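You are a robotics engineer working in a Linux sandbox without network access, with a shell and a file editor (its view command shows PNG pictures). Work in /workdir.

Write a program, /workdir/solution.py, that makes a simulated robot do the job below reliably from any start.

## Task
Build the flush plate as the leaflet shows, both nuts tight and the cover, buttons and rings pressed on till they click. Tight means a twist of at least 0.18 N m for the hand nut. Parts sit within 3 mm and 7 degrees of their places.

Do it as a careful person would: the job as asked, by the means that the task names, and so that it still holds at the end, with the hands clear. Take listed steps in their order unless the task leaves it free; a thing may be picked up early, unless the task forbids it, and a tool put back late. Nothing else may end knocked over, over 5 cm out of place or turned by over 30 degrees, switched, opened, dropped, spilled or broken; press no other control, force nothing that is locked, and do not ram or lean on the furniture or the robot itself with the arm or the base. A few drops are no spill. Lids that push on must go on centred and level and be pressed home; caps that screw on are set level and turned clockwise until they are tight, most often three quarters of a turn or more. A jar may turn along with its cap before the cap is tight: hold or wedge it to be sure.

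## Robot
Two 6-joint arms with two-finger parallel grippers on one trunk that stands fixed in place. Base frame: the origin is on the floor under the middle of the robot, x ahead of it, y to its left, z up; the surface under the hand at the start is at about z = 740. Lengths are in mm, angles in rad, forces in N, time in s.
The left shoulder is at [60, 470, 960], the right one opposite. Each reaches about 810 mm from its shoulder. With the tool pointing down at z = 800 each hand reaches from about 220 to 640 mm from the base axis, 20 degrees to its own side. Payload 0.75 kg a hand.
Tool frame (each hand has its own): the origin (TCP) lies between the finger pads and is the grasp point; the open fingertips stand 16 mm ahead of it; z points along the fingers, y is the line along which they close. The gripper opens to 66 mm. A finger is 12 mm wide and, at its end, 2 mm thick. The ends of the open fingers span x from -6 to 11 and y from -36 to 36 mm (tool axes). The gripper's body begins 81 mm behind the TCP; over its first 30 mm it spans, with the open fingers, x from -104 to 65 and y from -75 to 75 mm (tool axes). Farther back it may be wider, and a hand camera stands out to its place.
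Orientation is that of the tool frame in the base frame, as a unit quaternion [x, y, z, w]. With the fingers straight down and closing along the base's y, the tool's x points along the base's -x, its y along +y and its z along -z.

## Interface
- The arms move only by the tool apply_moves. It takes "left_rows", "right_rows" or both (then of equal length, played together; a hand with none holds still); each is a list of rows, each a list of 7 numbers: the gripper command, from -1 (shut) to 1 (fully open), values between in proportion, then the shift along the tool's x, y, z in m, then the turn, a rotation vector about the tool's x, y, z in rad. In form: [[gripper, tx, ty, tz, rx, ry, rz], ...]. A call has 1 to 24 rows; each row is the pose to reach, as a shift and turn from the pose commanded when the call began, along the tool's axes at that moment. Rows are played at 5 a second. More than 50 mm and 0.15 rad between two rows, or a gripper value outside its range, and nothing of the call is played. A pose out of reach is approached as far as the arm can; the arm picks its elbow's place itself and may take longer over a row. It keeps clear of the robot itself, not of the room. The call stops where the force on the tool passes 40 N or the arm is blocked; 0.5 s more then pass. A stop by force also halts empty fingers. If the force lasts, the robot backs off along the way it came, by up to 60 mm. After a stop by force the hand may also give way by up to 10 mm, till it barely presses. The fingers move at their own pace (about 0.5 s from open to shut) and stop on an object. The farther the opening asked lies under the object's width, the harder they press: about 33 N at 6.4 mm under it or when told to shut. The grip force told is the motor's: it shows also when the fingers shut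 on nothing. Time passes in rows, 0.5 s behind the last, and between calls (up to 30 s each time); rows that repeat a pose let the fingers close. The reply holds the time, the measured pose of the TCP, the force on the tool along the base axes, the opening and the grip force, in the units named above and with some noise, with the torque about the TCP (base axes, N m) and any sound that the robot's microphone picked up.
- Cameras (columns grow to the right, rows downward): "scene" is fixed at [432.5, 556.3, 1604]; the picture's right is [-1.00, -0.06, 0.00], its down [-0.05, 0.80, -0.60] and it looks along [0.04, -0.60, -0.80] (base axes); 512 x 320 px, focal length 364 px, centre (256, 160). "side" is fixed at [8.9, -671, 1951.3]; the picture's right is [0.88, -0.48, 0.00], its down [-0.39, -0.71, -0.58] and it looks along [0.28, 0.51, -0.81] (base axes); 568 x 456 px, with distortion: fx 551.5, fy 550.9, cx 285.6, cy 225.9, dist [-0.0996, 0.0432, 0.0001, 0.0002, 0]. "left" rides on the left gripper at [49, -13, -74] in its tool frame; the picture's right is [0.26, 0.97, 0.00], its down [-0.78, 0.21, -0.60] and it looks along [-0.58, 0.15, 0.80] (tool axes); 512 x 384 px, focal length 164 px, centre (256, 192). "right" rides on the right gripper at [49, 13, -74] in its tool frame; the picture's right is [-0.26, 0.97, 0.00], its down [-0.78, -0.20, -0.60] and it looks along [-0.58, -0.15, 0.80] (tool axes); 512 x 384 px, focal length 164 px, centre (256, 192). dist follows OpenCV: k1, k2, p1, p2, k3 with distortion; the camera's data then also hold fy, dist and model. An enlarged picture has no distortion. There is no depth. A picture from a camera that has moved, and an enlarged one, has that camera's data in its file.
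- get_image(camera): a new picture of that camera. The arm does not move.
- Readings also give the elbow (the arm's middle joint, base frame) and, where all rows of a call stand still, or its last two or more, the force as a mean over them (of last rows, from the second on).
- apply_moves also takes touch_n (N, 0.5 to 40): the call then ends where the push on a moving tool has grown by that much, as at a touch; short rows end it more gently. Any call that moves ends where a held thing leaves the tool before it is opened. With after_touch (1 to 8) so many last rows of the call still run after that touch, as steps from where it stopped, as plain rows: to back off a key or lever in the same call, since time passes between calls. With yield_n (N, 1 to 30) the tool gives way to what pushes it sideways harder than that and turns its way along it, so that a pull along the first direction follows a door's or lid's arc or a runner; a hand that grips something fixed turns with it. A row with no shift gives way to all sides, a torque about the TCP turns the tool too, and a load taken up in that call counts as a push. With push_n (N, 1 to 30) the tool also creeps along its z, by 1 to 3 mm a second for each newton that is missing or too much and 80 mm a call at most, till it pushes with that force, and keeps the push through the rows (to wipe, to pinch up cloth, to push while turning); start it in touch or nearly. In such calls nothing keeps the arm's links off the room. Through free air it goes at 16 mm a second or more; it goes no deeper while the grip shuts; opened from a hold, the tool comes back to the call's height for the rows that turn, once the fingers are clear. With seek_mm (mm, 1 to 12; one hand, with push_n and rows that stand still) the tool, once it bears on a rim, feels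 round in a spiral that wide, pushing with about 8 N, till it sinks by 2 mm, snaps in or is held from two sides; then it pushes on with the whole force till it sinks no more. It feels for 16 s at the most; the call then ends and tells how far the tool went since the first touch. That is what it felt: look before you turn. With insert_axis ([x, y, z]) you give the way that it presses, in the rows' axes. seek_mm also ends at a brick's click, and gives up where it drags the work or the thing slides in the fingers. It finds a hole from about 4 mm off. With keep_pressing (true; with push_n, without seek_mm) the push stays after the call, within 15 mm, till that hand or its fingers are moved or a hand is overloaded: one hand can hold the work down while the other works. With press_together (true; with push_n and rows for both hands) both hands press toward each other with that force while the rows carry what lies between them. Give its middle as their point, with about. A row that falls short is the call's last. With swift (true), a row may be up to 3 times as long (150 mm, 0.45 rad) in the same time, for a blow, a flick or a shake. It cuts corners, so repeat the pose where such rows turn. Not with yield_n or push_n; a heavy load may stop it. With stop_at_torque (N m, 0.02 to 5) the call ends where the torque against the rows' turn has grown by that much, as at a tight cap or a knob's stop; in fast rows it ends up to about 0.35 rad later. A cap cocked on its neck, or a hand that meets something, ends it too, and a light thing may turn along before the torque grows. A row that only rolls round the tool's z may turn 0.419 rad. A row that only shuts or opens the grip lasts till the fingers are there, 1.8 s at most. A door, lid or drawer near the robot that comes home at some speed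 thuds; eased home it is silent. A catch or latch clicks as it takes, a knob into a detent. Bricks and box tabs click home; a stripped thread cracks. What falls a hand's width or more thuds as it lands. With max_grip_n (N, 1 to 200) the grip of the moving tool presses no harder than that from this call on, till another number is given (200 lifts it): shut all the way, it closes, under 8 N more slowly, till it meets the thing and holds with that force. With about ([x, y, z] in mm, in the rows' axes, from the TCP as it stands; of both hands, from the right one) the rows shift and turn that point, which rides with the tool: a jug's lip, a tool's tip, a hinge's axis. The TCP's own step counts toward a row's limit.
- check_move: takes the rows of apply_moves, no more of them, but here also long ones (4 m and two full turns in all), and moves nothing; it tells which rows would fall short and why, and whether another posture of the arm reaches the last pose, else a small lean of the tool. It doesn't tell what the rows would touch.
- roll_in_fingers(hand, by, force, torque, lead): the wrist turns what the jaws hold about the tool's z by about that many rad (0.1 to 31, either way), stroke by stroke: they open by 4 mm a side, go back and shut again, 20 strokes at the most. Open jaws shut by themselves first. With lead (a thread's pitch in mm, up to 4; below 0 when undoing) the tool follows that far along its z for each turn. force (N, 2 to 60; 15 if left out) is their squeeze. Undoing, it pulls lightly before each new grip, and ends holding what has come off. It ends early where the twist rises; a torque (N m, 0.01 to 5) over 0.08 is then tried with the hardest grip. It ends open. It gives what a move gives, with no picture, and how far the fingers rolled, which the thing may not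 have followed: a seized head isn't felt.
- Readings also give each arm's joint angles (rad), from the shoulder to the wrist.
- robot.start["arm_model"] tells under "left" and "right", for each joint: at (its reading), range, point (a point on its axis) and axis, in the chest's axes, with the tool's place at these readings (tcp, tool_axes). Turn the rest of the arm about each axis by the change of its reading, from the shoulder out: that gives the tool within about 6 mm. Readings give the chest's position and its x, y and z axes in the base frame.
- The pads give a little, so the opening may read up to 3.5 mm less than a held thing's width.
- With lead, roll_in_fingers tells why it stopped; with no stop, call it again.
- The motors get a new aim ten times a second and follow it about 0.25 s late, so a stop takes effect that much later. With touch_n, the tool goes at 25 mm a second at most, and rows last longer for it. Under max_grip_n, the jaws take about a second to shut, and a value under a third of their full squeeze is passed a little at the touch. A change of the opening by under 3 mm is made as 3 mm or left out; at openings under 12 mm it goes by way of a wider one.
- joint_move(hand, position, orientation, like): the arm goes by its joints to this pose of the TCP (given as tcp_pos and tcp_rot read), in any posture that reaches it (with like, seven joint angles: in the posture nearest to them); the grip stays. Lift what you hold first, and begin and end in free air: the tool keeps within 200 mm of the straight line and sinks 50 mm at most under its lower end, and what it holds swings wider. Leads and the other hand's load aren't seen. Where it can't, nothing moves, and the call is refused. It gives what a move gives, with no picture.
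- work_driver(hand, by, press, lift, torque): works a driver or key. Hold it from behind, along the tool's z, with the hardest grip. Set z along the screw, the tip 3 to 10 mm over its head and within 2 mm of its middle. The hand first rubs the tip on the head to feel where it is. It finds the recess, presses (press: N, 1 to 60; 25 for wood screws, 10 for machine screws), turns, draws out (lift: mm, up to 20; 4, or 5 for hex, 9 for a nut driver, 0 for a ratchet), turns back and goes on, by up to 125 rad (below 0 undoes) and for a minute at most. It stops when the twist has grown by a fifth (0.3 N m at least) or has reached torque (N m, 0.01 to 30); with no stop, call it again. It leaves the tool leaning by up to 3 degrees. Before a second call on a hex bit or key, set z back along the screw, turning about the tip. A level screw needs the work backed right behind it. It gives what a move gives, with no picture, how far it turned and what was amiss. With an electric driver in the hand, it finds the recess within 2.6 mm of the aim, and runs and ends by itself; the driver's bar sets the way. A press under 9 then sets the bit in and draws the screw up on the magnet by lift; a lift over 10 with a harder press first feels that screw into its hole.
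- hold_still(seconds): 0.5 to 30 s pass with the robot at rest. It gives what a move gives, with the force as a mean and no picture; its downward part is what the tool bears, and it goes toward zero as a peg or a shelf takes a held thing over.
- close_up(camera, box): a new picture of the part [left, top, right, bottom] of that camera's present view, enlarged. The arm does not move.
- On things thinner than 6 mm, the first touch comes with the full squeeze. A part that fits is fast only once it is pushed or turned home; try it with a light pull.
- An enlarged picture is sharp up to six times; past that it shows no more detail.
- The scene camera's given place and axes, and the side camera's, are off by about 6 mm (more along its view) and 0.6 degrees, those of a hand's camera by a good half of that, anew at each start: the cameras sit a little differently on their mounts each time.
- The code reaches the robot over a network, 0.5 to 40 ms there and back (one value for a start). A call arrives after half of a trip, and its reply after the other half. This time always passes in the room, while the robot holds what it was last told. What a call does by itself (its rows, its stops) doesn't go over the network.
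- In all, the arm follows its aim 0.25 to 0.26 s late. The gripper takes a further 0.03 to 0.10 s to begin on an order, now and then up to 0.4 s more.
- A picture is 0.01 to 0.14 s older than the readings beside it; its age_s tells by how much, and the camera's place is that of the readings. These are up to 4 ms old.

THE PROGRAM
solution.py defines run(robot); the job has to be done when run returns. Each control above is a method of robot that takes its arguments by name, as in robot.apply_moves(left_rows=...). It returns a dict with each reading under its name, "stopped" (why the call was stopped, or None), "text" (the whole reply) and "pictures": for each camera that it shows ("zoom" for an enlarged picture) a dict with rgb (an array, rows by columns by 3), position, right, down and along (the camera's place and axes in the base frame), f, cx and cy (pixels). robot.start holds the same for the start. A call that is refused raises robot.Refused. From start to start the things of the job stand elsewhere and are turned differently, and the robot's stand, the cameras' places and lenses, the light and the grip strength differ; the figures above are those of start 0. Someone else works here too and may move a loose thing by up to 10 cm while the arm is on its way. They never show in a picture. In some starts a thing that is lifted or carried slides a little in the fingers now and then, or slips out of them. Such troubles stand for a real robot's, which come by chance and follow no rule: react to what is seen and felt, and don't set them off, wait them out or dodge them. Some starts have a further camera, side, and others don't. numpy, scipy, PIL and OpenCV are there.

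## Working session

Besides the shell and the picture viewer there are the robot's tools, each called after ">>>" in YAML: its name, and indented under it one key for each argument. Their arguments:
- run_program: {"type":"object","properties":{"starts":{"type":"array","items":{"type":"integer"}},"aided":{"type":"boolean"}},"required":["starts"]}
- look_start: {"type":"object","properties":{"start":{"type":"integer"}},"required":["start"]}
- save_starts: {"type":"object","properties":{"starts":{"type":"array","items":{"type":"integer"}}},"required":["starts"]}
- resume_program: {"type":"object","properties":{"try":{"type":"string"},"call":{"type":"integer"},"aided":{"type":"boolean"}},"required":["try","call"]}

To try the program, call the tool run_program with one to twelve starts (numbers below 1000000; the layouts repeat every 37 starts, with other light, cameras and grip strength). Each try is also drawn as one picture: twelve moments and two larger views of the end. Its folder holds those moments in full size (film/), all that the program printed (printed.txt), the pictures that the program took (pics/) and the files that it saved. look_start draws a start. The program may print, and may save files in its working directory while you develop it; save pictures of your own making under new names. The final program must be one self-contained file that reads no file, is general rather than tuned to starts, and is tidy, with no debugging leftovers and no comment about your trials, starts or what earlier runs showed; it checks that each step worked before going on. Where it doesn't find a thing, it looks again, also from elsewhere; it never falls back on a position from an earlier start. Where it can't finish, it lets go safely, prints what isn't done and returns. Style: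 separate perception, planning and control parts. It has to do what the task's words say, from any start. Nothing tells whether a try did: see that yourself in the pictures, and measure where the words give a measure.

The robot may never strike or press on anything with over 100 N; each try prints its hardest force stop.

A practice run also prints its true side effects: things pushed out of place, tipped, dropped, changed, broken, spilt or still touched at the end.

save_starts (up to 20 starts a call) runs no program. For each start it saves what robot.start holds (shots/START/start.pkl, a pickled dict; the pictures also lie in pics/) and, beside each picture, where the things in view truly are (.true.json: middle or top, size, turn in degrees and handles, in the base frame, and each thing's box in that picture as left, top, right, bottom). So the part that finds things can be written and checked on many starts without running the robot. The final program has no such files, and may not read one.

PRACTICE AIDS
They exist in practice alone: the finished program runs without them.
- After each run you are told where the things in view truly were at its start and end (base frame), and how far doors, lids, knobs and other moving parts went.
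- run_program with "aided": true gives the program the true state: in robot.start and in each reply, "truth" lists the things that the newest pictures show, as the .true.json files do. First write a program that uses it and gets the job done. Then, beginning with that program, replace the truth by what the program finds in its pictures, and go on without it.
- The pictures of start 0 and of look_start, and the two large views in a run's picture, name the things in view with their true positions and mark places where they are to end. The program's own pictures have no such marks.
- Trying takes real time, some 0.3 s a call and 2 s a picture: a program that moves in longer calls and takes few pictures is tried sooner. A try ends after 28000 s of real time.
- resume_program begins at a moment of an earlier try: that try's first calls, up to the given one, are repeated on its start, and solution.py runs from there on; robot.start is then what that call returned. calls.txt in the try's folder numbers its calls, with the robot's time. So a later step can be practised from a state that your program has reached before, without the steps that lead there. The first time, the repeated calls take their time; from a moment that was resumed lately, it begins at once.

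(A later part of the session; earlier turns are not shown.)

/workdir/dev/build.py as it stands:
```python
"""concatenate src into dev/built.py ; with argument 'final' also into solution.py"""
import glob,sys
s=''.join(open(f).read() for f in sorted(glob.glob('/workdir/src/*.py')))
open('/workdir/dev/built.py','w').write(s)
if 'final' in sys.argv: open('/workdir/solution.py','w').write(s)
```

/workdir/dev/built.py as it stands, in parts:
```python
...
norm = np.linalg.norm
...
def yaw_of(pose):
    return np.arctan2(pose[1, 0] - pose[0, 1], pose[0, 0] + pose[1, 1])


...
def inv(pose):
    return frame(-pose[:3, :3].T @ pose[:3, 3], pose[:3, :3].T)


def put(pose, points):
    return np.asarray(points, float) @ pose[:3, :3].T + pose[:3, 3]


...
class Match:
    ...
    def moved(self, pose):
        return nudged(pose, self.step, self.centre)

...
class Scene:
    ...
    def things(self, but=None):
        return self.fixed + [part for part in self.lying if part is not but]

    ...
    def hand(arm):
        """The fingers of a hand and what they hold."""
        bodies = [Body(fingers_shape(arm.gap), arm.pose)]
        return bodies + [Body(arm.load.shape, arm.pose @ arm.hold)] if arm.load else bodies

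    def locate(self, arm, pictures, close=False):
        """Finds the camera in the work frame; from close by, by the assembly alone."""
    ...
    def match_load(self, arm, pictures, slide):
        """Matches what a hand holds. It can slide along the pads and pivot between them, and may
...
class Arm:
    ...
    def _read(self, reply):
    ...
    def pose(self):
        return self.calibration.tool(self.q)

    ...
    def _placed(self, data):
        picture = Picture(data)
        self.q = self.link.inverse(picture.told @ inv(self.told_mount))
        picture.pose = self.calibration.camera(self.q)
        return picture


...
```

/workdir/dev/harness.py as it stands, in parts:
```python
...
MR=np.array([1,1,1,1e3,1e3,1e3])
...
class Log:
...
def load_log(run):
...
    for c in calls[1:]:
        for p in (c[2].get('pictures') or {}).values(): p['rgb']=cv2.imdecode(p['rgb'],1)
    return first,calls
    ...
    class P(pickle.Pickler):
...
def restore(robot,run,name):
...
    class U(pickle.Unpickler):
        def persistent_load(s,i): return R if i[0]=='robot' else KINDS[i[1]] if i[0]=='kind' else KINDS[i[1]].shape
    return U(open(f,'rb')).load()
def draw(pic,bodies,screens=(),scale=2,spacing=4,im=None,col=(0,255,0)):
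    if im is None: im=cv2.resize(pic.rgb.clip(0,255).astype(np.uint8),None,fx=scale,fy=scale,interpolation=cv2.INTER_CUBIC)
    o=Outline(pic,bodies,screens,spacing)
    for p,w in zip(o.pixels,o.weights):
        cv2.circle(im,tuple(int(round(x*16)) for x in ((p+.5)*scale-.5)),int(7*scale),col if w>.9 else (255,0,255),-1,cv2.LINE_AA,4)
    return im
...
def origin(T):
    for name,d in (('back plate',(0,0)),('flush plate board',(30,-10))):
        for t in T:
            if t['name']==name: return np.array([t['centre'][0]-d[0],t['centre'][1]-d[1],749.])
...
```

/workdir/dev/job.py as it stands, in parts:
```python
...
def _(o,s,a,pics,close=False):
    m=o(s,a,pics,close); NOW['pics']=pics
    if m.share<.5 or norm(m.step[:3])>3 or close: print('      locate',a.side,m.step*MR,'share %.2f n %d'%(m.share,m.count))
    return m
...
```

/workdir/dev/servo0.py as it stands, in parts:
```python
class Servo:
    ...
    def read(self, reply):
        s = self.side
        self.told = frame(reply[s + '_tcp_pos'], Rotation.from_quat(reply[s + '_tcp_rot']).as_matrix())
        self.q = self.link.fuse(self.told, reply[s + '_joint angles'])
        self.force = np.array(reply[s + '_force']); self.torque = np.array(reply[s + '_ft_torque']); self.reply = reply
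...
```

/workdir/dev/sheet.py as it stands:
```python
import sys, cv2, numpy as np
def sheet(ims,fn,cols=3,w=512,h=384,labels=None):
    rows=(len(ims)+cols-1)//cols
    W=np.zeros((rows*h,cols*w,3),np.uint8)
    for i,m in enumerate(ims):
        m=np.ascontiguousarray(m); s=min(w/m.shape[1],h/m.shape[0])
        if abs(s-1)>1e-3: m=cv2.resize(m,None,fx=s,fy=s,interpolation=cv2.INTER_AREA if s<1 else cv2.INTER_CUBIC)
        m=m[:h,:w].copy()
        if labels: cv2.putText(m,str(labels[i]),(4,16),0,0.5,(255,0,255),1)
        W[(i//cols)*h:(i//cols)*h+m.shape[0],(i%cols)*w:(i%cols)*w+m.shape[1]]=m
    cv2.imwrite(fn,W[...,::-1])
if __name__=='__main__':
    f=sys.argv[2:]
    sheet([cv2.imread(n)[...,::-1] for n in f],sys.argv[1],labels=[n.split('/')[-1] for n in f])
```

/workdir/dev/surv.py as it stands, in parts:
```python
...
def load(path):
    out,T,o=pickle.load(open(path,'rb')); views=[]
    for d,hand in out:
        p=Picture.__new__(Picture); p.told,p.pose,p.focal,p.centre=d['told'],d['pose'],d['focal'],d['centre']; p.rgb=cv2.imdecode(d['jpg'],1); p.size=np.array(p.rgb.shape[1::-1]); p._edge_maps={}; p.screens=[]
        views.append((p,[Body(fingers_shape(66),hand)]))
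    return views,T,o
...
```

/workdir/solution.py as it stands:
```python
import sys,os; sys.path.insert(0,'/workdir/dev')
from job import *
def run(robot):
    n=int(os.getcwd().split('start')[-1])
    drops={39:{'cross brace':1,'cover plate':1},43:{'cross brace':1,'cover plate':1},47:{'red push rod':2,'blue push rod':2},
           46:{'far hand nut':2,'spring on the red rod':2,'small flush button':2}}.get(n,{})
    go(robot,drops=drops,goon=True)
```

```bash
cd /workdir; grep -n "FIT cover" runs/041_start51/o.txt; sed -n '/FIT cover/,/FIT large flush/p' runs/041_start51/o.txt | cut -c1-170 | head -120
```

```text
329:[581] FIT cover plate cpu 79 05:40:14 clock None
[581] FIT cover plate cpu 79 05:40:14 clock None
[581] TAKE cover plate right tilt 30 w 36 cost 3.1 from [  24.07 -234.23    0.06] to [ 0.  0. 12.]
[586]   part cover plate [ 0.53 -0.87  0.98  1.54 -0.49  8.2 ] share 0.81 n 283 [  24.61 -235.07    1.04]
     truth cover plate [  25. -237.   18.] yaw -90.0 tilt 0 [ 0. 37.]
[588]     up 1 h 4.3 [  0.58  -0.25   0.   -10.27  -9.8    0.28]
[592]     low 4 h -0.5 [ 0.1   1.07  0.   -0.25 -7.46 -0.68] Fz 3.9
[596]   held [ -0.01  -0.06  -0.23 -19.28  -7.28 -33.5 ] share 0.77 n 187 at [  15.39 -233.04   20.04] axis [14.44 -5.47] gap 35.0
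[599]   held [ 0.12 -0.1   0.18 -1.68  0.22 -2.97] share 0.69 n 189 at [-4.1  -2.67 63.85] axis [19.69 -0.84] gap 35.0
[601]     up 1 h 9.7 [ 0.76 -1.81  0.    4.52 -3.93 -7.39]
[604]   held [ 0.    0.03 -0.05 -0.27 -1.68 -0.44] share 0.74 n 189 at [-0.12  2.9  49.12] axis [-9.27 -0.68] gap 35.0
[605]     up 1 h 5.9 [ 0.4  -0.08  0.   10.3   1.08 -1.06]
[607]     low 2 h 27.8 [-0.13 -0.85  0.   12.14  4.71 -7.79] Fz 5.9
        rub 1.5 h 0.3 Fz 6.4
        rub 2.2 h 0.4 Fz 5.6
        rub 3.0 h 0.1 Fz 6.7
[613]   held [  0.07   0.02  -0.04   8.57 -13.09   1.06] share 0.75 n 188 at [-1.5  -1.07 36.53] axis [-1.27 20.32] gap 34.8
[615]     up 1 h 5.8 [ 0.74 -0.46  0.    8.41 -4.19  2.39]
[618]   held [-0.01 -0.   -0.03  1.69 -0.41  0.3 ] share 0.71 n 187 at [ 0.14  1.32 46.62] axis [-2.41  4.62] gap 34.8
[619]     up 1 h 7.0 [ 0.16  0.27  0.    9.61 -4.16  4.79]
[624]     low 5 h 28.8 [-2.37 -0.04  0.    0.84  3.97  2.65] Fz 9.3
        rub 1.5 h -1.0 Fz 5.7
[626]     low 1 h 27.5 [  0.43   1.18   0.    14.6   -4.4  -14.67] Fz 10.6
        rub 2.2 h -0.1 Fz 5.5
        rub 3.0 h -0.1 Fz 5.6
[631]   held [ 0.08 -0.01 -0.09  2.11 -9.75  4.8 ] share 0.73 n 188 at [-0.49 -0.7  36.65] axis [-0.12 20.79] gap 34.8
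[633]     up 1 h 7.3 [ 0.22  0.5   0.    6.02 -5.44  5.98]
[636]   held [-0.02 -0.01  0.02 -0.08 -1.68 -0.71] share 0.70 n 187 at [ 1.07  0.6  48.23] axis [-4.98 -1.17] gap 34.8
[636]     up 0 h 7.3 [ 0.15  0.57  0.    5.91 -2.47  5.3 ]
[640]     low 4 h 28.6 [-0.7  -0.08  0.    0.23  2.35 -1.55] Fz 8.1
        rub 1.5 h -1.1 Fz 5.8
[642]     low 1 h 27.1 [  0.71   0.38   0.    14.76  -6.03 -14.82] Fz 11.4
        rub 2.2 h 0.0 Fz 5.6
        rub 3.0 h 0.1 Fz 6.7
[647]   held [  0.1    0.02  -0.09   7.07 -12.96   5.48] share 0.73 n 188 at [-1.35 -0.82 35.93] axis [-1.28 28.26] gap 34.8
[650]     up 2 h 10.4 [ 0.03 -0.43  0.    4.31 -4.89 -4.52]
[653]   held [ 0.    0.    0.    0.48 -0.81 -0.25] share 0.71 n 188 at [ 1.6   2.14 51.12] axis [-7.67 -5.14] gap 34.8
[654]     up 1 h 9.0 [-0.43 -0.47  0.    3.73  0.33 -5.66]
[656]     low 2 h 28.7 [-1.01 -0.59  0.   -0.43  0.18  1.7 ] Fz 5.6
        rub 1.5 h -1.1 Fz 5.2
[658]     low 1 h 27.4 [  1.17   0.42   0.    14.1   -3.04 -15.25] Fz 9.8
        rub 2.2 h 0.4 Fz 6.4
        rub 3.0 h 0.6 Fz 5.8
[663]   held [  0.07  -0.01  -0.08   4.53 -11.59   6.36] share 0.72 n 188 at [-1.77 -0.78 37.44] axis [-0.71 11.13] gap 34.8
[665]     up 1 h 10.2 [  0.75   0.39   0.    12.82 -10.62   4.74]
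[668]   held [-0.01 -0.02  0.02 -0.21 -2.25 -0.55] share 0.72 n 188 at [ 0.76  1.5  51.08] axis [-2.75  2.58] gap 34.8
[673]     up 5 h 5.7 [-1.13  1.31  0.    2.65 -6.55  5.27]
[676]     low 3 h 28.8 [-1.23 -0.04  0.   -0.48  3.6  -1.03] Fz 5.9
        rub 1.5 h -1.5 Fz 4.5
[678]     low 1 h 27.1 [  0.63   1.13   0.    15.    -2.2  -14.26] Fz 11.3
        rub 2.2 h 0.8 Fz 6.9
        rub 3.0 h 0.7 Fz 8.3
[683]   held [ 0.06  0.07 -0.12  3.95 -8.37  4.21] share 0.75 n 186 at [-0.46 -0.67 37.19] axis [-0.54 13.7 ] gap 34.6
Trying again: the cover plate does not go in.
      locate right [0. 0. 0. 0. 0. 0.] share 0.00 n 0
[687]   held [ 0.09 -0.09  0.03 -0.23 -4.48  0.27] share 0.75 n 186 at [ -56.03 -190.52   45.12] axis [9.86 0.25] gap 34.6
[689]     up 1 h 3.3 [ 0.78 -0.53  0.   -2.04 -6.5   3.09]
[692]     low 3 h 0.4 [-0.37 -0.04  0.    0.26  0.28  5.18] Fz 1.4
      locate right [-0.53  2.34 -1.94 34.29 -3.15 -0.74] share 0.71 n 92
[697]   part cover plate [  0.92  -5.67   3.54  -0.26  -0.53 -13.03] share 0.46 n 302 [ -54.63 -197.43    3.54]
     truth cover plate [ -53. -190.   18.] yaw 180.0 tilt 0 [ 0. 37.]
[697] TAKE cover plate right tilt 30 w 36 cost 3.8 from [ -54.63 -197.43    3.54] to [ 0.  0. 12.]
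      locate right [-0.    0.   -0.01  0.03  0.06  0.  ] share 0.11 n 10
[700]   part cover plate [ 0.23  0.78  0.54 -0.25  0.47 -4.93] share 0.48 n 264 [ -54.42 -196.65    4.09]
     truth cover plate [ -53. -190.   18.] yaw 180.0 tilt 0 [ 0. 37.]
[702]     up 1 h 2.7 [-0.13 -1.37  0.    1.38 -8.85  0.35]
[705]     low 3 h 0.3 [ 0.49 -0.71  0.    0.68 -1.67  4.07] Fz 2.5
      locate right [0. 0. 0. 0. 0. 0.] share 0.00 n 0
[709]   held [  0.39  -0.01  -0.39 -12.09 -44.89 -14.1 ] share 0.70 n 185 at [ -53.72 -194.95   25.3 ] axis [11.43 43.62] gap 34.4
[712]   held [ 0.06 -0.01  0.05 -2.    0.89 -1.57] share 0.71 n 186 at [-3.32 -3.33 59.7 ] axis [25.48 13.97] gap 34.4
[716]     up 3 h 4.5 [ 0.49 -0.68  0.    8.64 -6.42 -1.35]
[719]   held [-0.    0.04 -0.01  0.2   0.18  0.02] share 0.76 n 186 at [ 0.16  1.5  45.69] axis [1.76 4.23] gap 34.4
[724]     up 5 h 7.9 [-0.86  0.79  0.    7.3  -8.53  4.1 ]
[727]     low 3 h 28.8 [-2.86 -1.73  0.    0.07  9.66  4.01] Fz 8.5
        rub 1.5 h -0.2 Fz 6.8
        rub 2.2 h -0.8 Fz 5.8
        rub 3.0 h -1.0 Fz 4.8
[733]   held [-0.   -0.01 -0.08  6.02 -8.3   1.46] share 0.76 n 185 at [-1.65  0.11 36.76] axis [-0.38 18.53] gap 34.4
[735]     up 1 h 6.5 [ 0.22 -0.03  0.    6.39 -6.1  -0.79]
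[738]   held [-0.   -0.    0.    0.72 -0.46 -0.15] share 0.74 n 185 at [ 0.76  0.93 47.22] axis [-0.6   0.37] gap 34.4
[738]     up 0 h 6.3 [ 0.3   0.1   0.    6.55 -5.8  -0.88]
[742]     low 4 h 29.1 [-2.28 -1.21  0.   -0.44  2.55  4.57] Fz 5.9
        rub 1.5 h -0.2 Fz 5.9
        rub 2.2 h -1.6 Fz 4.5
[745]     low 1 h 27.4 [  1.13   0.77   0.    13.58  -4.13 -15.81] Fz 11.0
        rub 3.0 h 0.1 Fz 6.7
[749]   held [-0.01  0.03 -0.12  2.52 -7.33 -0.1 ] share 0.74 n 186 at [-1.33 -0.42 36.69] axis [-1.27 19.55] gap 34.4
[751]     up 1 h 6.5 [  0.82   0.21   0.     7.71 -14.92   4.13]
[754]   held [ 0.   -0.02  0.03 -0.18 -0.26 -0.11] share 0.73 n 186 at [ 0.06  1.13 47.42] axis [7.49 1.03] gap 34.4
[759]     up 5 h 11.1 [-0.88  1.45  0.    2.35  4.38  1.25]
[764]     low 5 h 28.8 [  0.93  -0.76   0.     1.59  10.28 -10.76] Fz 8.6
        rub 1.5 h -1.3 Fz 6.9
[766]     low 1 h 27.5 [  1.49  -0.68   0.    13.63  -5.09 -13.39] Fz 10.5
        rub 2.2 h 0.1 Fz 6.5
        rub 3.0 h -0.1 Fz 6.2
[771]   held [-0.03  0.04 -0.17  9.54 -8.96 -0.91] share 0.73 n 189 at [-1.18  1.1  36.2 ] axis [ 0.58 26.56] gap 34.4
[773]     up 1 h 8.1 [-1.01  1.52  0.    4.39 -9.2   5.44]
[776]   held [ 0.   -0.02  0.06 -0.01 -0.67 -0.21] share 0.72 n 189 at [ 2.46 -0.29 48.98] axis [-0.05 -4.24] gap 34.4
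[778]     up 2 h 2.9 [-0.67  0.06  0.    3.02 -5.62 -0.94]
[780]     low 2 h 28.3 [ 0.07 -1.08  0.    5.39  1.77 -5.25] Fz 7.5
        rub 1.5 h -0.5 Fz 6.9
        rub 2.2 h -0.7 Fz 4.9
        rub 3.0 h -0.6 Fz 5.6
[786]   held [-0.03  0.01 -0.14  5.5  -7.51 -0.19] share 0.73 n 190 at [-1.27  0.2  36.87] axis [ 0.11 19.87] gap 34.4
[788]     up 1 h 9.2 [ 0.46  1.39  0.    6.57 -7.67  5.88]
[791]   held [ 0.02 -0.02  0.04 -0.04 -0.38  0.11] share 0.72 n 190 at [ 1.36 -0.29 49.85] axis [-2.84 -2.13] gap 34.4
[792]     up 1 h 8.4 [  0.09   0.54   0.     6.35 -13.23   5.98]
[795]     low 3 h 28.4 [-0.19 -0.42  0.    5.74 -2.21 -0.77] Fz 5.5
        rub 1.5 h -0.8 Fz 6.3
        rub 2.2 h -0.6 Fz 7.1
        rub 3.0 h -1.0 Fz 5.6
[801]   held [ -0.02   0.04  -0.12   4.15 -11.61   0.26] share 0.76 n 190 at [-1.5   0.05 36.52] axis [-0.78 21.22] gap 34.6
Trying again: the cover plate does not go in.
      locate right [0. 0. 0. 0. 0. 0.] share 0.00 n 0
[805]   held [ 0.09 -0.1   0.06 -0.09 -1.87  1.  ] share 0.79 n 190 at [ -53.48 -189.23   43.29] axis [10.81 -7.03] gap 34.4
[807]     up 1 h 3.7 [-0.06 -0.88  0.    0.84 -3.37  1.97]
[810]     low 3 h 4.6 [ 0.78 -2.8   0.   -1.04  4.54 -6.5 ] Fz 5.7
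      locate right [-13.96   0.41  -2.28  11.38  11.03 -23.92] share 0.47 n 147
[815]   part cover plate [  0.58  -2.47   3.47  -0.24  -0.76 -21.98] share 0.47 n 319 [ -56.28 -191.29    3.47]
     truth cover plate [ -55. -184.   18.] yaw 180.0 tilt 0 [ 0. 37.]
[815] TAKE cover plate right tilt 30 w 36 cost 3.8 from [ -56.28 -191.29    3.47] to [ 0.  0. 12.]
```

View /workdir/runs/041_start51/v0613_held.jpg

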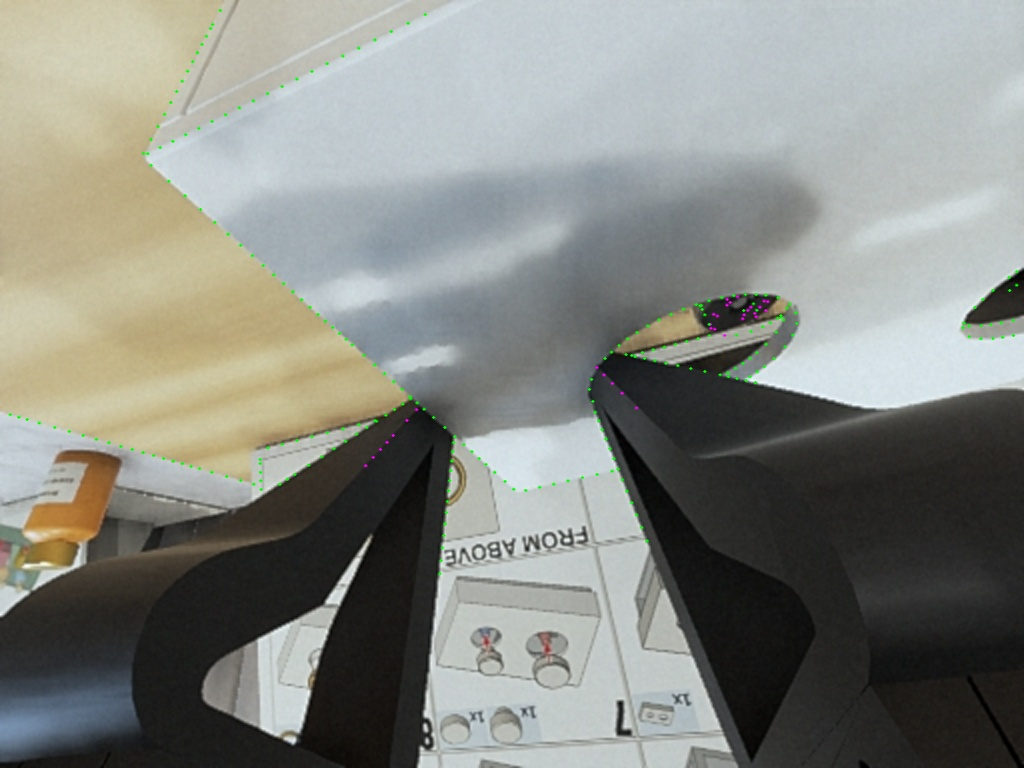

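```bash
cd /workdir; cat dev/harness.py; cat dev/replay.py; cat dev/t28.py; cat dev/summ.py; ls runs/041_start51 | head -30; ls runs/041_start51 | wc -l
```

```text
"""dev harness: logging, checkpoints, resume"""
import sys,pickle,os,time,io,json,glob
sys.path.insert(0,'/workdir/dev')
import built
from built import *
from sheet import sheet
np.set_printoptions(precision=2,suppress=True,linewidth=200)
MR=np.array([1,1,1,1e3,1e3,1e3])
KINDS={n:v for n,v in vars(built).items() if isinstance(v,Kind)}
class Log:
    def __init__(s,robot,first=0):
        s._r=robot; s.start=robot.start; s.Refused=robot.Refused; s.calls=[('start',{},robot.start,None)]; s.first=first; s.tag=None; s.truth={}; s._t(robot.start)
    def _t(s,r):
        if r.get('truth'): s.last_truth=r['truth']
    @property
    def n(s): return s.first+len(s.calls)-1
    def __getattr__(s,k):
        f=getattr(s._r,k)
        def g(**kw):
            r=f(**kw); s._t(r); c=dict(r)
            if c.get('pictures'):
                c['pictures']={n:dict(p,rgb=cv2.imencode('.jpg',p['rgb'],[1,97])[1]) for n,p in c['pictures'].items()}
            s.calls.append((k,kw,c,s.tag)); return r
        return g
    def save(s): pickle.dump((s.first,s.calls),open('log.pkl','wb'))
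def load_log(run):
    first,calls=pickle.load(open((glob.glob('/workdir/runs/%s/log.pkl'%run) or glob.glob('/workdir/runs/%s*/log.pkl'%run))[0],'rb'))
    for c in calls[1:]:
        for p in (c[2].get('pictures') or {}).values(): p['rgb']=cv2.imdecode(p['rgb'],1)
    return first,calls
def dump(job,name):
    ids={id(v):('kind',n) for n,v in KINDS.items()}; ids.update({id(v.shape):('shape',n) for n,v in KINDS.items()}); ids[id(job.robot)]=('robot','')
    class P(pickle.Pickler):
        def persistent_id(s,o): return ids.get(id(o))
    P(open('ck_%04d_%s.pkl'%(job.robot.n,name.replace(' ','_')),'wb')).dump(job)
def restore(robot,run,name):
    f=sorted(glob.glob('/workdir/runs/%s/ck_*%s*.pkl'%(run,name)) or glob.glob('/workdir/runs/%s*/ck_*%s*.pkl'%(run,name)))[-1]; R=Log(robot,int(f.split('ck_')[1][:4])) if robot else None
    class U(pickle.Unpickler):
        def persistent_load(s,i): return R if i[0]=='robot' else KINDS[i[1]] if i[0]=='kind' else KINDS[i[1]].shape
    return U(open(f,'rb')).load()
def draw(pic,bodies,screens=(),scale=2,spacing=4,im=None,col=(0,255,0)):
    if im is None: im=cv2.resize(pic.rgb.clip(0,255).astype(np.uint8),None,fx=scale,fy=scale,interpolation=cv2.INTER_CUBIC)
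    o=Outline(pic,bodies,screens,spacing)
    for p,w in zip(o.pixels,o.weights):
        cv2.circle(im,tuple(int(round(x*16)) for x in ((p+.5)*scale-.5)),int(7*scale),col if w>.9 else (255,0,255),-1,cv2.LINE_AA,4)
    return im
def shot(n):
    s=pickle.load(open('/workdir/shots/%d/start.pkl'%n,'rb')); T=list({(t['name'],tuple(t['centre'])):t for f in glob.glob('/workdir/shots/%d/pics/*.true.json'%n) for t in json.load(open(f))['things']}.values())
    return s,T
def origin(T):
    for name,d in (('back plate',(0,0)),('flush plate board',(30,-10))):
        for t in T:
            if t['name']==name: return np.array([t['centre'][0]-d[0],t['centre'][1]-d[1],749.])
TRUTH={'far hand nut':'hand nut','near hand nut':'hand nut','spring on the red rod':'return spring','spring on the blue rod':'return spring'}
from load import *
exec(open('/workdir/dev/exp1.py').read())
class Fake:
    class Refused(Exception): pass
    def __init__(s,run): s.L=pickle.load(open('/workdir/runs/%s/log.pkl'%run,'rb')); s.start=s.L[0][2]
def calibrated(run,upto=None,quiet=True):
    """all hand pictures of a run, with fitted poses"""
    import io,contextlib
    F=Fake(run); out=[]
    with contextlib.redirect_stdout(io.StringIO() if quiet else sys.stdout):
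        C=Cell(F)
        for k,(name,kw,r,tag) in enumerate(F.L[1:upto],1):
            if 'left_tcp_pos' in r:
                for a in C.arms: a._read(r)
            if name in('get_image','close_up') and kw['camera'] in('left','right'):
                a=C.L if kw['camera']=='left' else C.R; p=Picture(list(r['pictures'].values())[0])
                a.q=a.link.inverse(p.told@inv(a.told_mount)); p.pose=a.calibration.camera(a.q); p.q=a.q; p.arm=a; p.k=k; p.gap=a.gap; p.tag=tag
                if name=='get_image': C.locate(a,[p])
                p.tool=a.pose; out.append(p)
    return C,out
def ortho(pics,z=0,res=.6,x=(-170,225),y=(-350,350)):
    u,v=np.meshgrid(np.arange(y[1],y[0],-res),np.arange(x[1],x[0],-res)); P=np.dstack([v,u,0*u+z]); best=np.zeros(u.shape); im=np.zeros(u.shape+(3,))
    for p in pics:
        px,d=p.project(P); ray=unit(P-p.pose[:3,3]); w=p.inside(px)*(d>10)*(-ray[...,2])**3*p.focal/np.maximum(d,1)
        w*=in_sight(p.pose[:3,3],P.reshape(-1,3),[Body(fingers_shape(p.gap),p.tool)]).reshape(u.shape)
        m=w>best; im[m]=lookup(p.rgb,px)[m]; best[m]=w[m]
    im=im.astype(np.uint8).copy()
    for k in range(-150,250,50): cv2.putText(im,'-%d'%k if 0 else str(k),(0,int((x[1]-k)/res)+4),0,.4,(0,0,255)); cv2.line(im,(30,int((x[1]-k)/res)),(im.shape[1],int((x[1]-k)/res)),(0,120,255),1) if k%100==0 else 0
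    for k in range(-300,350,50): cv2.putText(im,str(k),(int((y[1]-k)/res),12),0,.4,(0,0,255)); cv2.line(im,(int((y[1]-k)/res),15),(int((y[1]-k)/res),im.shape[0]),(0,120,255),1) if k%100==0 else 0
    return im
if __name__=='__main__':
    C,P=calibrated(sys.argv[1]); cv2.imwrite('/tmp/s.png',ortho(P[:12],8)[...,::-1])
from harness import *
first,calls=pickle.load(open('/workdir/runs/%s/log.pkl'%sys.argv[1],'rb'))
for n in range(int(sys.argv[2]),int(sys.argv[3])+1):
    c=calls[n-first]; r=c[2]
    if c[0]!='apply_moves': print(n,c[0],[(t['centre'],t['tilt']) for t in r.get('truth',[]) if t['name']==sys.argv[4]]); continue
    side='left' if 'left_rows' in c[1] else 'right'
    print(n,side,len(c[1][side+'_rows']),'g%.2f'%c[1][side+'_rows'][-1][0],r[side+'_tcp_pos'],np.round(r[side+'_joint angles'],2),r[side+'_finger_gap'],r[side+'_grip_force'],r[side+'_force'],(r.get('stopped') or '')[:60],r.get('heard'),[(t['centre'],t['tilt']) for t in r.get('truth',[]) if t['name']==sys.argv[4]])
"""summary of dev runs: python dev/summ.py 036"""
import sys,glob,re
for d in sorted(glob.glob('/workdir/runs/%s*'%sys.argv[1])):
    try: L=open(d+'/o.txt').read().split('\n')
    except Exception: continue
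    out=[]; last=None; nuts=[]; rubs=0; cur=None; strokes=0
    for l in L:
        m=re.match(r'\s+truth (far|near) hand nut .*yaw (\S+) tilt (\S+) \[\s*(\S+)',l)
        if m:
            last=(float(m[2]),m[4])
            if cur is not None: cur[1]=last
        if 'TIGHTEN' in l: cur=[last,last,0,[]]; nuts.append(cur)
        if 'FIT' in l: cur=None
        if cur and 'stroke' in l:
            cur[2]+=1
            if 'True' in l: cur[3].append(l.split()[2]+'/'+l.split('Tz')[1].split()[0])
        rubs+='rub' in l
    takes=[re.match(r'.*TAKE (.*) (left|right) tilt (\S+).*cost (\S+)',l) for l in L if 'TAKE' in l]
    print(d.split('/')[-1],'built' if any('is built' in l for l in L) else 'FAILED','takes',len(takes),'maxcost',max([float(t[4]) for t in takes] or [0]),'rubs',rubs,
      'nuts',['%.0fdeg z%s n%d %s'%((a[0]-b[0])%360,b[1],n,' '.join(t)) for a,b,n,t in nuts if a],'cpu',[l.split('cpu')[1].split()[0] for l in L if 'cpu' in l][-1:])
    for l in L:
        if any(k in l for k in ('Trying','Not done','While','Error')) or ('HEARD' in l and "'snap'" not in l) or ('STOP' in l and 'torque grew' not in l and 'left the tool' not in l): print('     ',l[:130])
calls.txt
ck_0000_fit_cross_brace.pkl
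ck_0086_fit_far_hand_nut.pkl
ck_0126_tighten_far_hand_nut.pkl
ck_0255_fit_near_hand_nut.pkl
ck_0291_tighten_near_hand_nut.pkl
ck_0376_fit_red_push_rod.pkl
ck_0411_fit_blue_push_rod.pkl
ck_0450_fit_spring_on_the_red_rod.pkl
ck_0483_fit_spring_on_the_blue_rod.pkl
ck_0572_inspect.pkl
ck_0581_fit_cover_plate.pkl
ck_1051_fit_large_flush_button.pkl
ck_1097_fit_small_flush_button.pkl
ck_1142_fit_large_trim_ring.pkl
ck_1195_fit_small_trim_ring.pkl
film
film.png
log.pkl
o.txt
pics
printed.txt
solution.py
v0049_survey.jpg
v0054_part.jpg
v0063_held.jpg
v0067_held.jpg
v0072_held.jpg
v0082_held.jpg
v0086_part.jpg
187
```

```bash
cd /workdir/dev; python build.py; cat > t29.py <<'EOF'
"""replay the sights of a run from a checkpoint, draw the given calls"""
from harness import *
run,ck=sys.argv[1:3]; want=[int(v) for v in sys.argv[3].split(',')]
s=restore(None,run,ck); first,calls=load_log(run); n0=int(sorted(glob.glob('/workdir/runs/%s/ck_*%s*.pkl'%(run,ck)))[-1].split('ck_')[1][:4])
part=[p for p in s.scene.parts if p.name==sys.argv[4]][0]
ims=[]; n=n0+1; gap={}
while n<=max(want):
    name,kw,r,_=calls[n-first]
    if name=='apply_moves':
        for a in s.arms: a._read(r)
        a=s.arms[0 if 'left_rows' in kw else 1]
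        if a.gap<part.kind.pinches[2][3]+1 and a.squeeze>10 and a.load is None:
            a.load,a.hold,part.pose=part,inv(a.pose)@part.pose,None
        n+=1; continue
    a=s.arms[0 if kw['camera']=='left' else 1]; pics=[]; m0=n
    while calls[n-first][0]!='apply_moves':
        pics.append(a._placed(list(calls[n-first][2]['pictures'].values())[0])); T=calls[n-first][2].get('truth',[]); n+=1
    m=s.scene.locate(a,pics)
    print(m0,'locate',m.step*MR,'share %.2f n %d'%(m.share,m.count),'sd',np.sqrt(np.diag(m.cov_after))*MR)
    if a.load:
        mm=s.scene.match_load(a,pics[1:2],1.5); a.hold=inv(a.pose)@mm.moved(a.pose@a.hold); P=a.pose@a.hold
        print('   held',put(P,Z*18.5),'yaw %.1f'%np.degrees(yaw_of(P)),'share %.2f'%mm.share,[(t['name'],t['centre']-s.o,t['yaw'],t['tilt']) for t in T if t['name'] in(part.name,'back plate','flush plate board','leaflet')])
    for k,p in enumerate(pics):
        if m0+k in want: ims.append(draw(p,s.scene.things()+s.scene.hand(a),scale=2,spacing=5))
sheet(ims,'/tmp/s.png',cols=min(2,len(ims)),w=1024,h=768)
EOF
PYTHONPATH=$PYTHONPATH:. python t29.py 041_start51 fit_cover 602,604 "cover plate"
```

```text
585 locate [ 0.37 -1.15 -0.33 -3.67  0.51 -6.23] share 0.90 n 120 sd [1.74 1.04 1.29 2.22 6.91 5.22]
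595 locate [ 0.95  0.15  0.78  0.57 -5.51 -0.14] share 0.97 n 109 sd [1.58 1.03 1.15 2.37 5.23 5.2 ]
   held [  15.73 -233.16   38.49] yaw 2.7 share 0.77 [('cover plate', array([  17., -235.,   39.]), -88.0, 1)]
598 locate [ 1.64  0.6   1.34 -4.76 -6.25 11.69] share 0.79 n 127 sd [1.36 1.26 1.09 2.91 3.2  4.03]
   held [-3.73 -2.71 82.34] yaw -0.1 share 0.68 [('cover plate', array([-3., -3., 83.]), -90.0, 1), ('back plate', array([ 0., -3., 20.]), -90.0, 0), ('flush plate board', array([ 31., -14.,   0.]), -90.0, 0)]
602 locate [ 0.76  0.47  1.28  3.7   1.49 -2.95] share 0.80 n 174 sd [0.99 1.09 0.61 2.09 2.18 3.13]
   held [-0.28  2.86 67.63] yaw 0.6 share 0.73 [('cover plate', array([ 2.,  3., 70.]), -89.0, 0), ('back plate', array([ 0., -3., 20.]), -90.0, 0), ('flush plate board', array([ 31., -14.,   0.]), -90.0, 0)]
```

View /tmp/s.png

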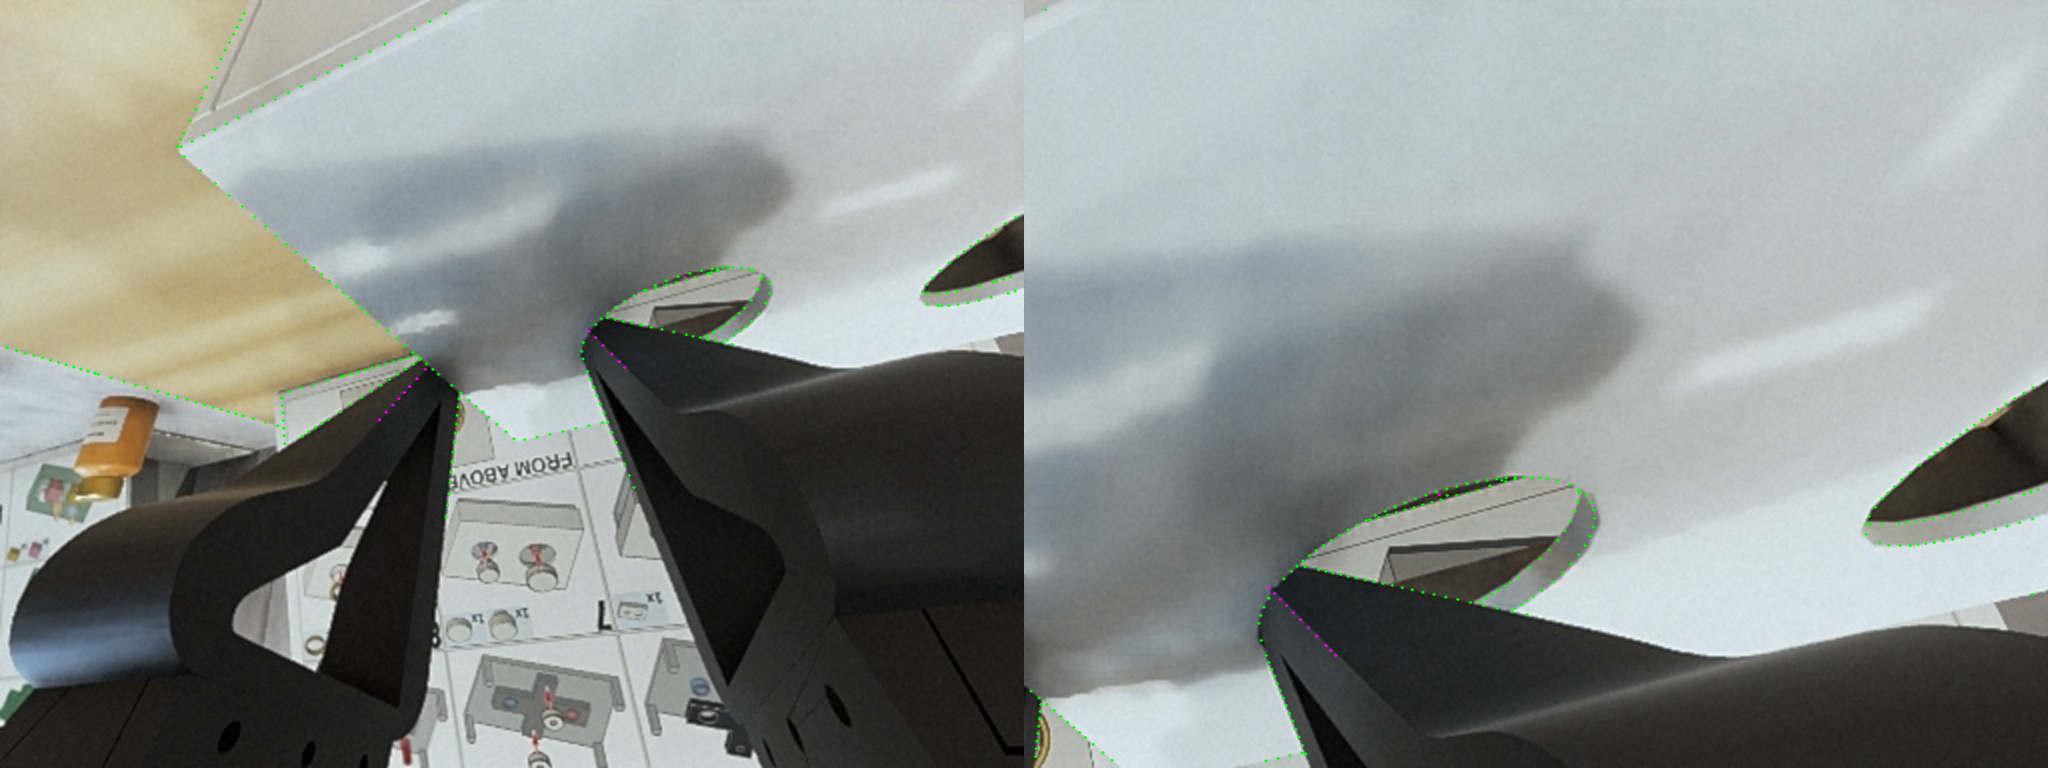

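```bash
cd /workdir/dev; cat > t30.py <<'EOF'
from harness import *
for d in sorted(glob.glob('/workdir/runs/%s*/log.pkl'%sys.argv[1])):
    first,calls=pickle.load(open(d,'rb')); o=origin(calls[0][2]['truth']); last={}; out=[]
    for n,c in enumerate(calls):
        for t in c[2].get('truth') or []:
            if t['name'] in('back plate','flush plate board') or 'leaflet' in t['name']:
                v=np.r_[(np.array(t['centre'])-o)[:2],t['yaw']]
                if t['name'] not in last or np.abs(v-last[t['name']]).max()>=float(sys.argv[2]):
                    last[t['name']]=v; out.append('%d:%s%s'%(n+first,t['name'].split()[-1][0],v.astype(int).tolist()))
    print(d.split('/')[-2],' '.join(out))
EOF
PYTHONPATH=$PYTHONPATH:. python t30.py 041 2; PYTHONPATH=$PYTHONPATH:. python t30.py 040 2
```

```text
041_start39 0:p[0, 0, -90] 0:b[30, -10, -90] 0:l[162, -70, -90] 285:p[-1, 2, -90] 293:b[29, -8, -90] 298:l[161, -68, -90] 470:b[30, -10, -90] 482:p[0, 0, -90] 482:l[162, -70, -90]
041_start42 0:p[0, 0, -90] 0:b[30, -10, -90] 0:l[162, -70, -90] 149:p[-1, 2, -90] 173:b[29, -8, -90] 177:l[161, -68, -90] 271:p[1, 1, -90] 276:b[31, -9, -90] 282:l[163, -70, -90] 295:p[2, -1, -90] 306:b[32, -11, -90]
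041_start43 0:p[0, 0, -90] 0:l[162, -70, -90] 0:b[30, -10, -90] 504:b[30, -8, -90] 504:p[0, 2, -90] 520:l[162, -68, -90] 556:b[30, -6, -90] 556:p[-1, 4, -90] 618:p[1, 3, -90] 623:b[31, -8, -90] 630:p[2, 1, -90] 635:l[164, -69, -90] 641:b[33, -9, -90] 647:p[4, -1, -90] 647:b[34, -11, -90] 647:l[165, -71, -90] 666:p[6, -2, -90] 671:b[36, -12, -90] 671:l[167, -72, -90]
041_start44 0:p[0, 0, -90] 0:b[30, -10, -90] 0:l[162, -70, -90]
041_start45 0:l[162, -70, -90] 0:p[0, 0, -90] 0:b[30, -10, -90] 381:b[32, -11, -90] 393:p[2, -2, -90] 393:l[163, -72, -90] 405:b[33, -13, -90] 417:l[165, -72, -90] 423:p[4, -3, -90]
041_start46 0:l[161, -70, -90] 0:p[0, 0, -90] 0:b[30, -10, -90]
041_start47 0:p[0, 0, -90] 0:l[162, -70, -90] 0:b[30, -10, -90] 289:p[2, -1, -90] 301:b[32, -11, -90]
041_start51 0:p[0, 0, -90] 0:b[30, -10, -90] 1:l[162, -70, -90] 314:b[31, -12, -90] 318:p[0, -2, -90] 320:l[162, -72, -90] 366:b[31, -14, -90] 372:p[1, -4, -90]
040_start0 0:p[0, 0, -90] 0:l[161, -70, -90] 0:b[30, -10, -90]Traceback (most recent call last):
  File "/workdir/dev/t30.py", line 7, in <module>
    v=np.r_[(np.array(t['centre'])-o)[:2],t['yaw']]
             ~~~~~~~~~~~~~~~~~~~~~^~
TypeError: unsupported operand type(s) for -: 'float' and 'NoneType'
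```

```bash
cd /workdir/dev; cat > t31.py <<'EOF'
"""believed against true place of the held cover"""
from harness import *
import re
for d in sorted(glob.glob('/workdir/runs/03[6-9]*/')+glob.glob('/workdir/runs/04*/')):
    try: L=open(d+'o.txt').read(); first,calls=pickle.load(open(d+'log.pkl','rb'))
    except Exception: continue
    if 'FIT cover' not in L: continue
    L=L.split('FIT cover')[1].split('FIT large flush')[0]; plate=None; P={}; C={}
    for n,c in enumerate(calls):
        for t in c[2].get('truth') or []:
            if t['name']=='back plate': plate=np.array(t['centre'])
            if t['name']=='cover plate': C[n+first]=np.array(t['centre'])
        P[n+first]=plate
    out=[]
    for l in L.split('\n'):
        m=re.match(r'.*TAKE cover plate (\w+) tilt (\S+) w (\S+)',l)
        if m: out.append('| %s t%s w%s'%m.groups())
        m=re.match(r'\[(\d+)\]\s+held.* at \[(.*?)\] axis \[(.*?)\]',l)
        if m:
            n=int(m[1]); p=np.array(m[2].split(),float); ax=np.array(m[3].split(),float)/1e3
            if n in C and P[n] is not None and 42<p[2]<56 and norm(p[:2])<8 and len(out)<7:
                e=p+18.5*np.r_[ax,1]-(C[n]-np.r_[P[n][:2],749]); out.append('(%.1f %.1f %.1f)'%tuple(e))
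    print(d.split('/')[-2],'x%d'%P[first][0] if P[first] is not None else '','rubs',L.count('rub'),' '.join(out))
EOF
PYTHONPATH=$PYTHONPATH:. python t31.py
```

```text
036_start19 x422 rubs 0 | right t10 w36 (0.4 0.5 -0.7)
036_start5 x472 rubs 0 | right t20 w36 (-0.7 0.1 -0.3)
036_start8 x422 rubs 0 | right t25 w36 (-0.4 0.4 -0.6)
037_start13 x522 rubs 3 | right t30 w36 (0.9 -2.7 -2.8) (0.7 -3.3 -2.6)
037_start14 x572 rubs 1 | right t30 w36 (-1.7 -0.1 0.5)
037_start16 x522 rubs 0 | right t15 w37 (-0.8 0.1 0.4)
038_start1  rubs 0 | right t20 w36 (-0.7 0.2 0.5)
038_start12 x522 rubs 1 | right t35 w45 (0.1 0.5 0.6)
038_start15 x472 rubs 3 | right t25 w37 (-1.4 -1.9 2.1)
038_start19 x422 rubs 0 | right t10 w36 (-0.3 -0.2 0.6)
038_start20 x522 rubs 1 | right t15 w37 (-0.0 -0.4 0.0)
038_start23 x422 rubs 0 | right t20 w37
038_start4 x522 rubs 0 | right t30 w36 (-1.0 -0.8 0.5)
038_start7 x572 rubs 0 | right t30 w37 (-0.3 0.2 0.4)
039_start10 x472 rubs 9 | right t25 w37 (-2.0 -2.5 2.8) (-0.1 -1.5 0.4) (1.1 -0.1 0.7)
039_start15 x472 rubs 0 | right t25 w37
039_start2 x422 rubs 0 | right t10 w36
039_start3 x422 rubs 0 | right t10 w37 (0.1 0.3 0.0)
039_start4 x522 rubs 2 | right t30 w36 (-1.7 -0.9 0.3)
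039_start6 x472 rubs 1 | right t25 w37 (0.3 0.3 -1.0)
039_start9 x472 rubs 1 | right t15 w37 (-0.6 -0.9 0.4)
040_start0 x472 rubs 0 | right t15 w37 (-0.5 -0.0 0.7)
040_start1  rubs 0 | right t20 w36 (0.7 1.3 -0.8)
040_start11 x422 rubs 0 | right t10 w36 (0.1 -0.4 -0.1)
040_start17 x472 rubs 0 | right t20 w37 (0.7 0.4 0.6)
040_start18 x472 rubs 0 | right t25 w37
040_start21 x422 rubs 0 | right t20 w37 (-0.2 0.3 -0.0)
040_start22 x522 rubs 0 | right t20 w36 (-1.1 0.0 0.0)
040_start3 x422 rubs 0 | right t10 w37 (0.2 -0.7 -0.5)
041_start39 x422 rubs 0 | right t10 w36 | right t10 w36 (-0.7 -0.6 0.4)
041_start42 x472 rubs 0 | right t20 w36 (0.9 -0.0 -0.2)
041_start44 x572 rubs 0 | right t20 w36 (0.1 -0.4 -0.1)
041_start45 x422 rubs 0 | right t25 w36 (0.3 -0.2 0.2)
041_start46 x472 rubs 0 | right t15 w37 (0.1 -0.0 0.8)
041_start47 x472 rubs 0 | right t25 w37 (-0.4 -0.0 -0.5)
041_start51 x572 rubs 57 | right t30 w36 (-2.3 -3.1 -2.4) (-1.9 -4.6 -1.9) (-2.0 -4.4 -2.3) (-1.5 -4.0 -2.4) (-2.3 -4.5 -2.4) | right t30 w36 | right t30 w36 | right t30 w36
```

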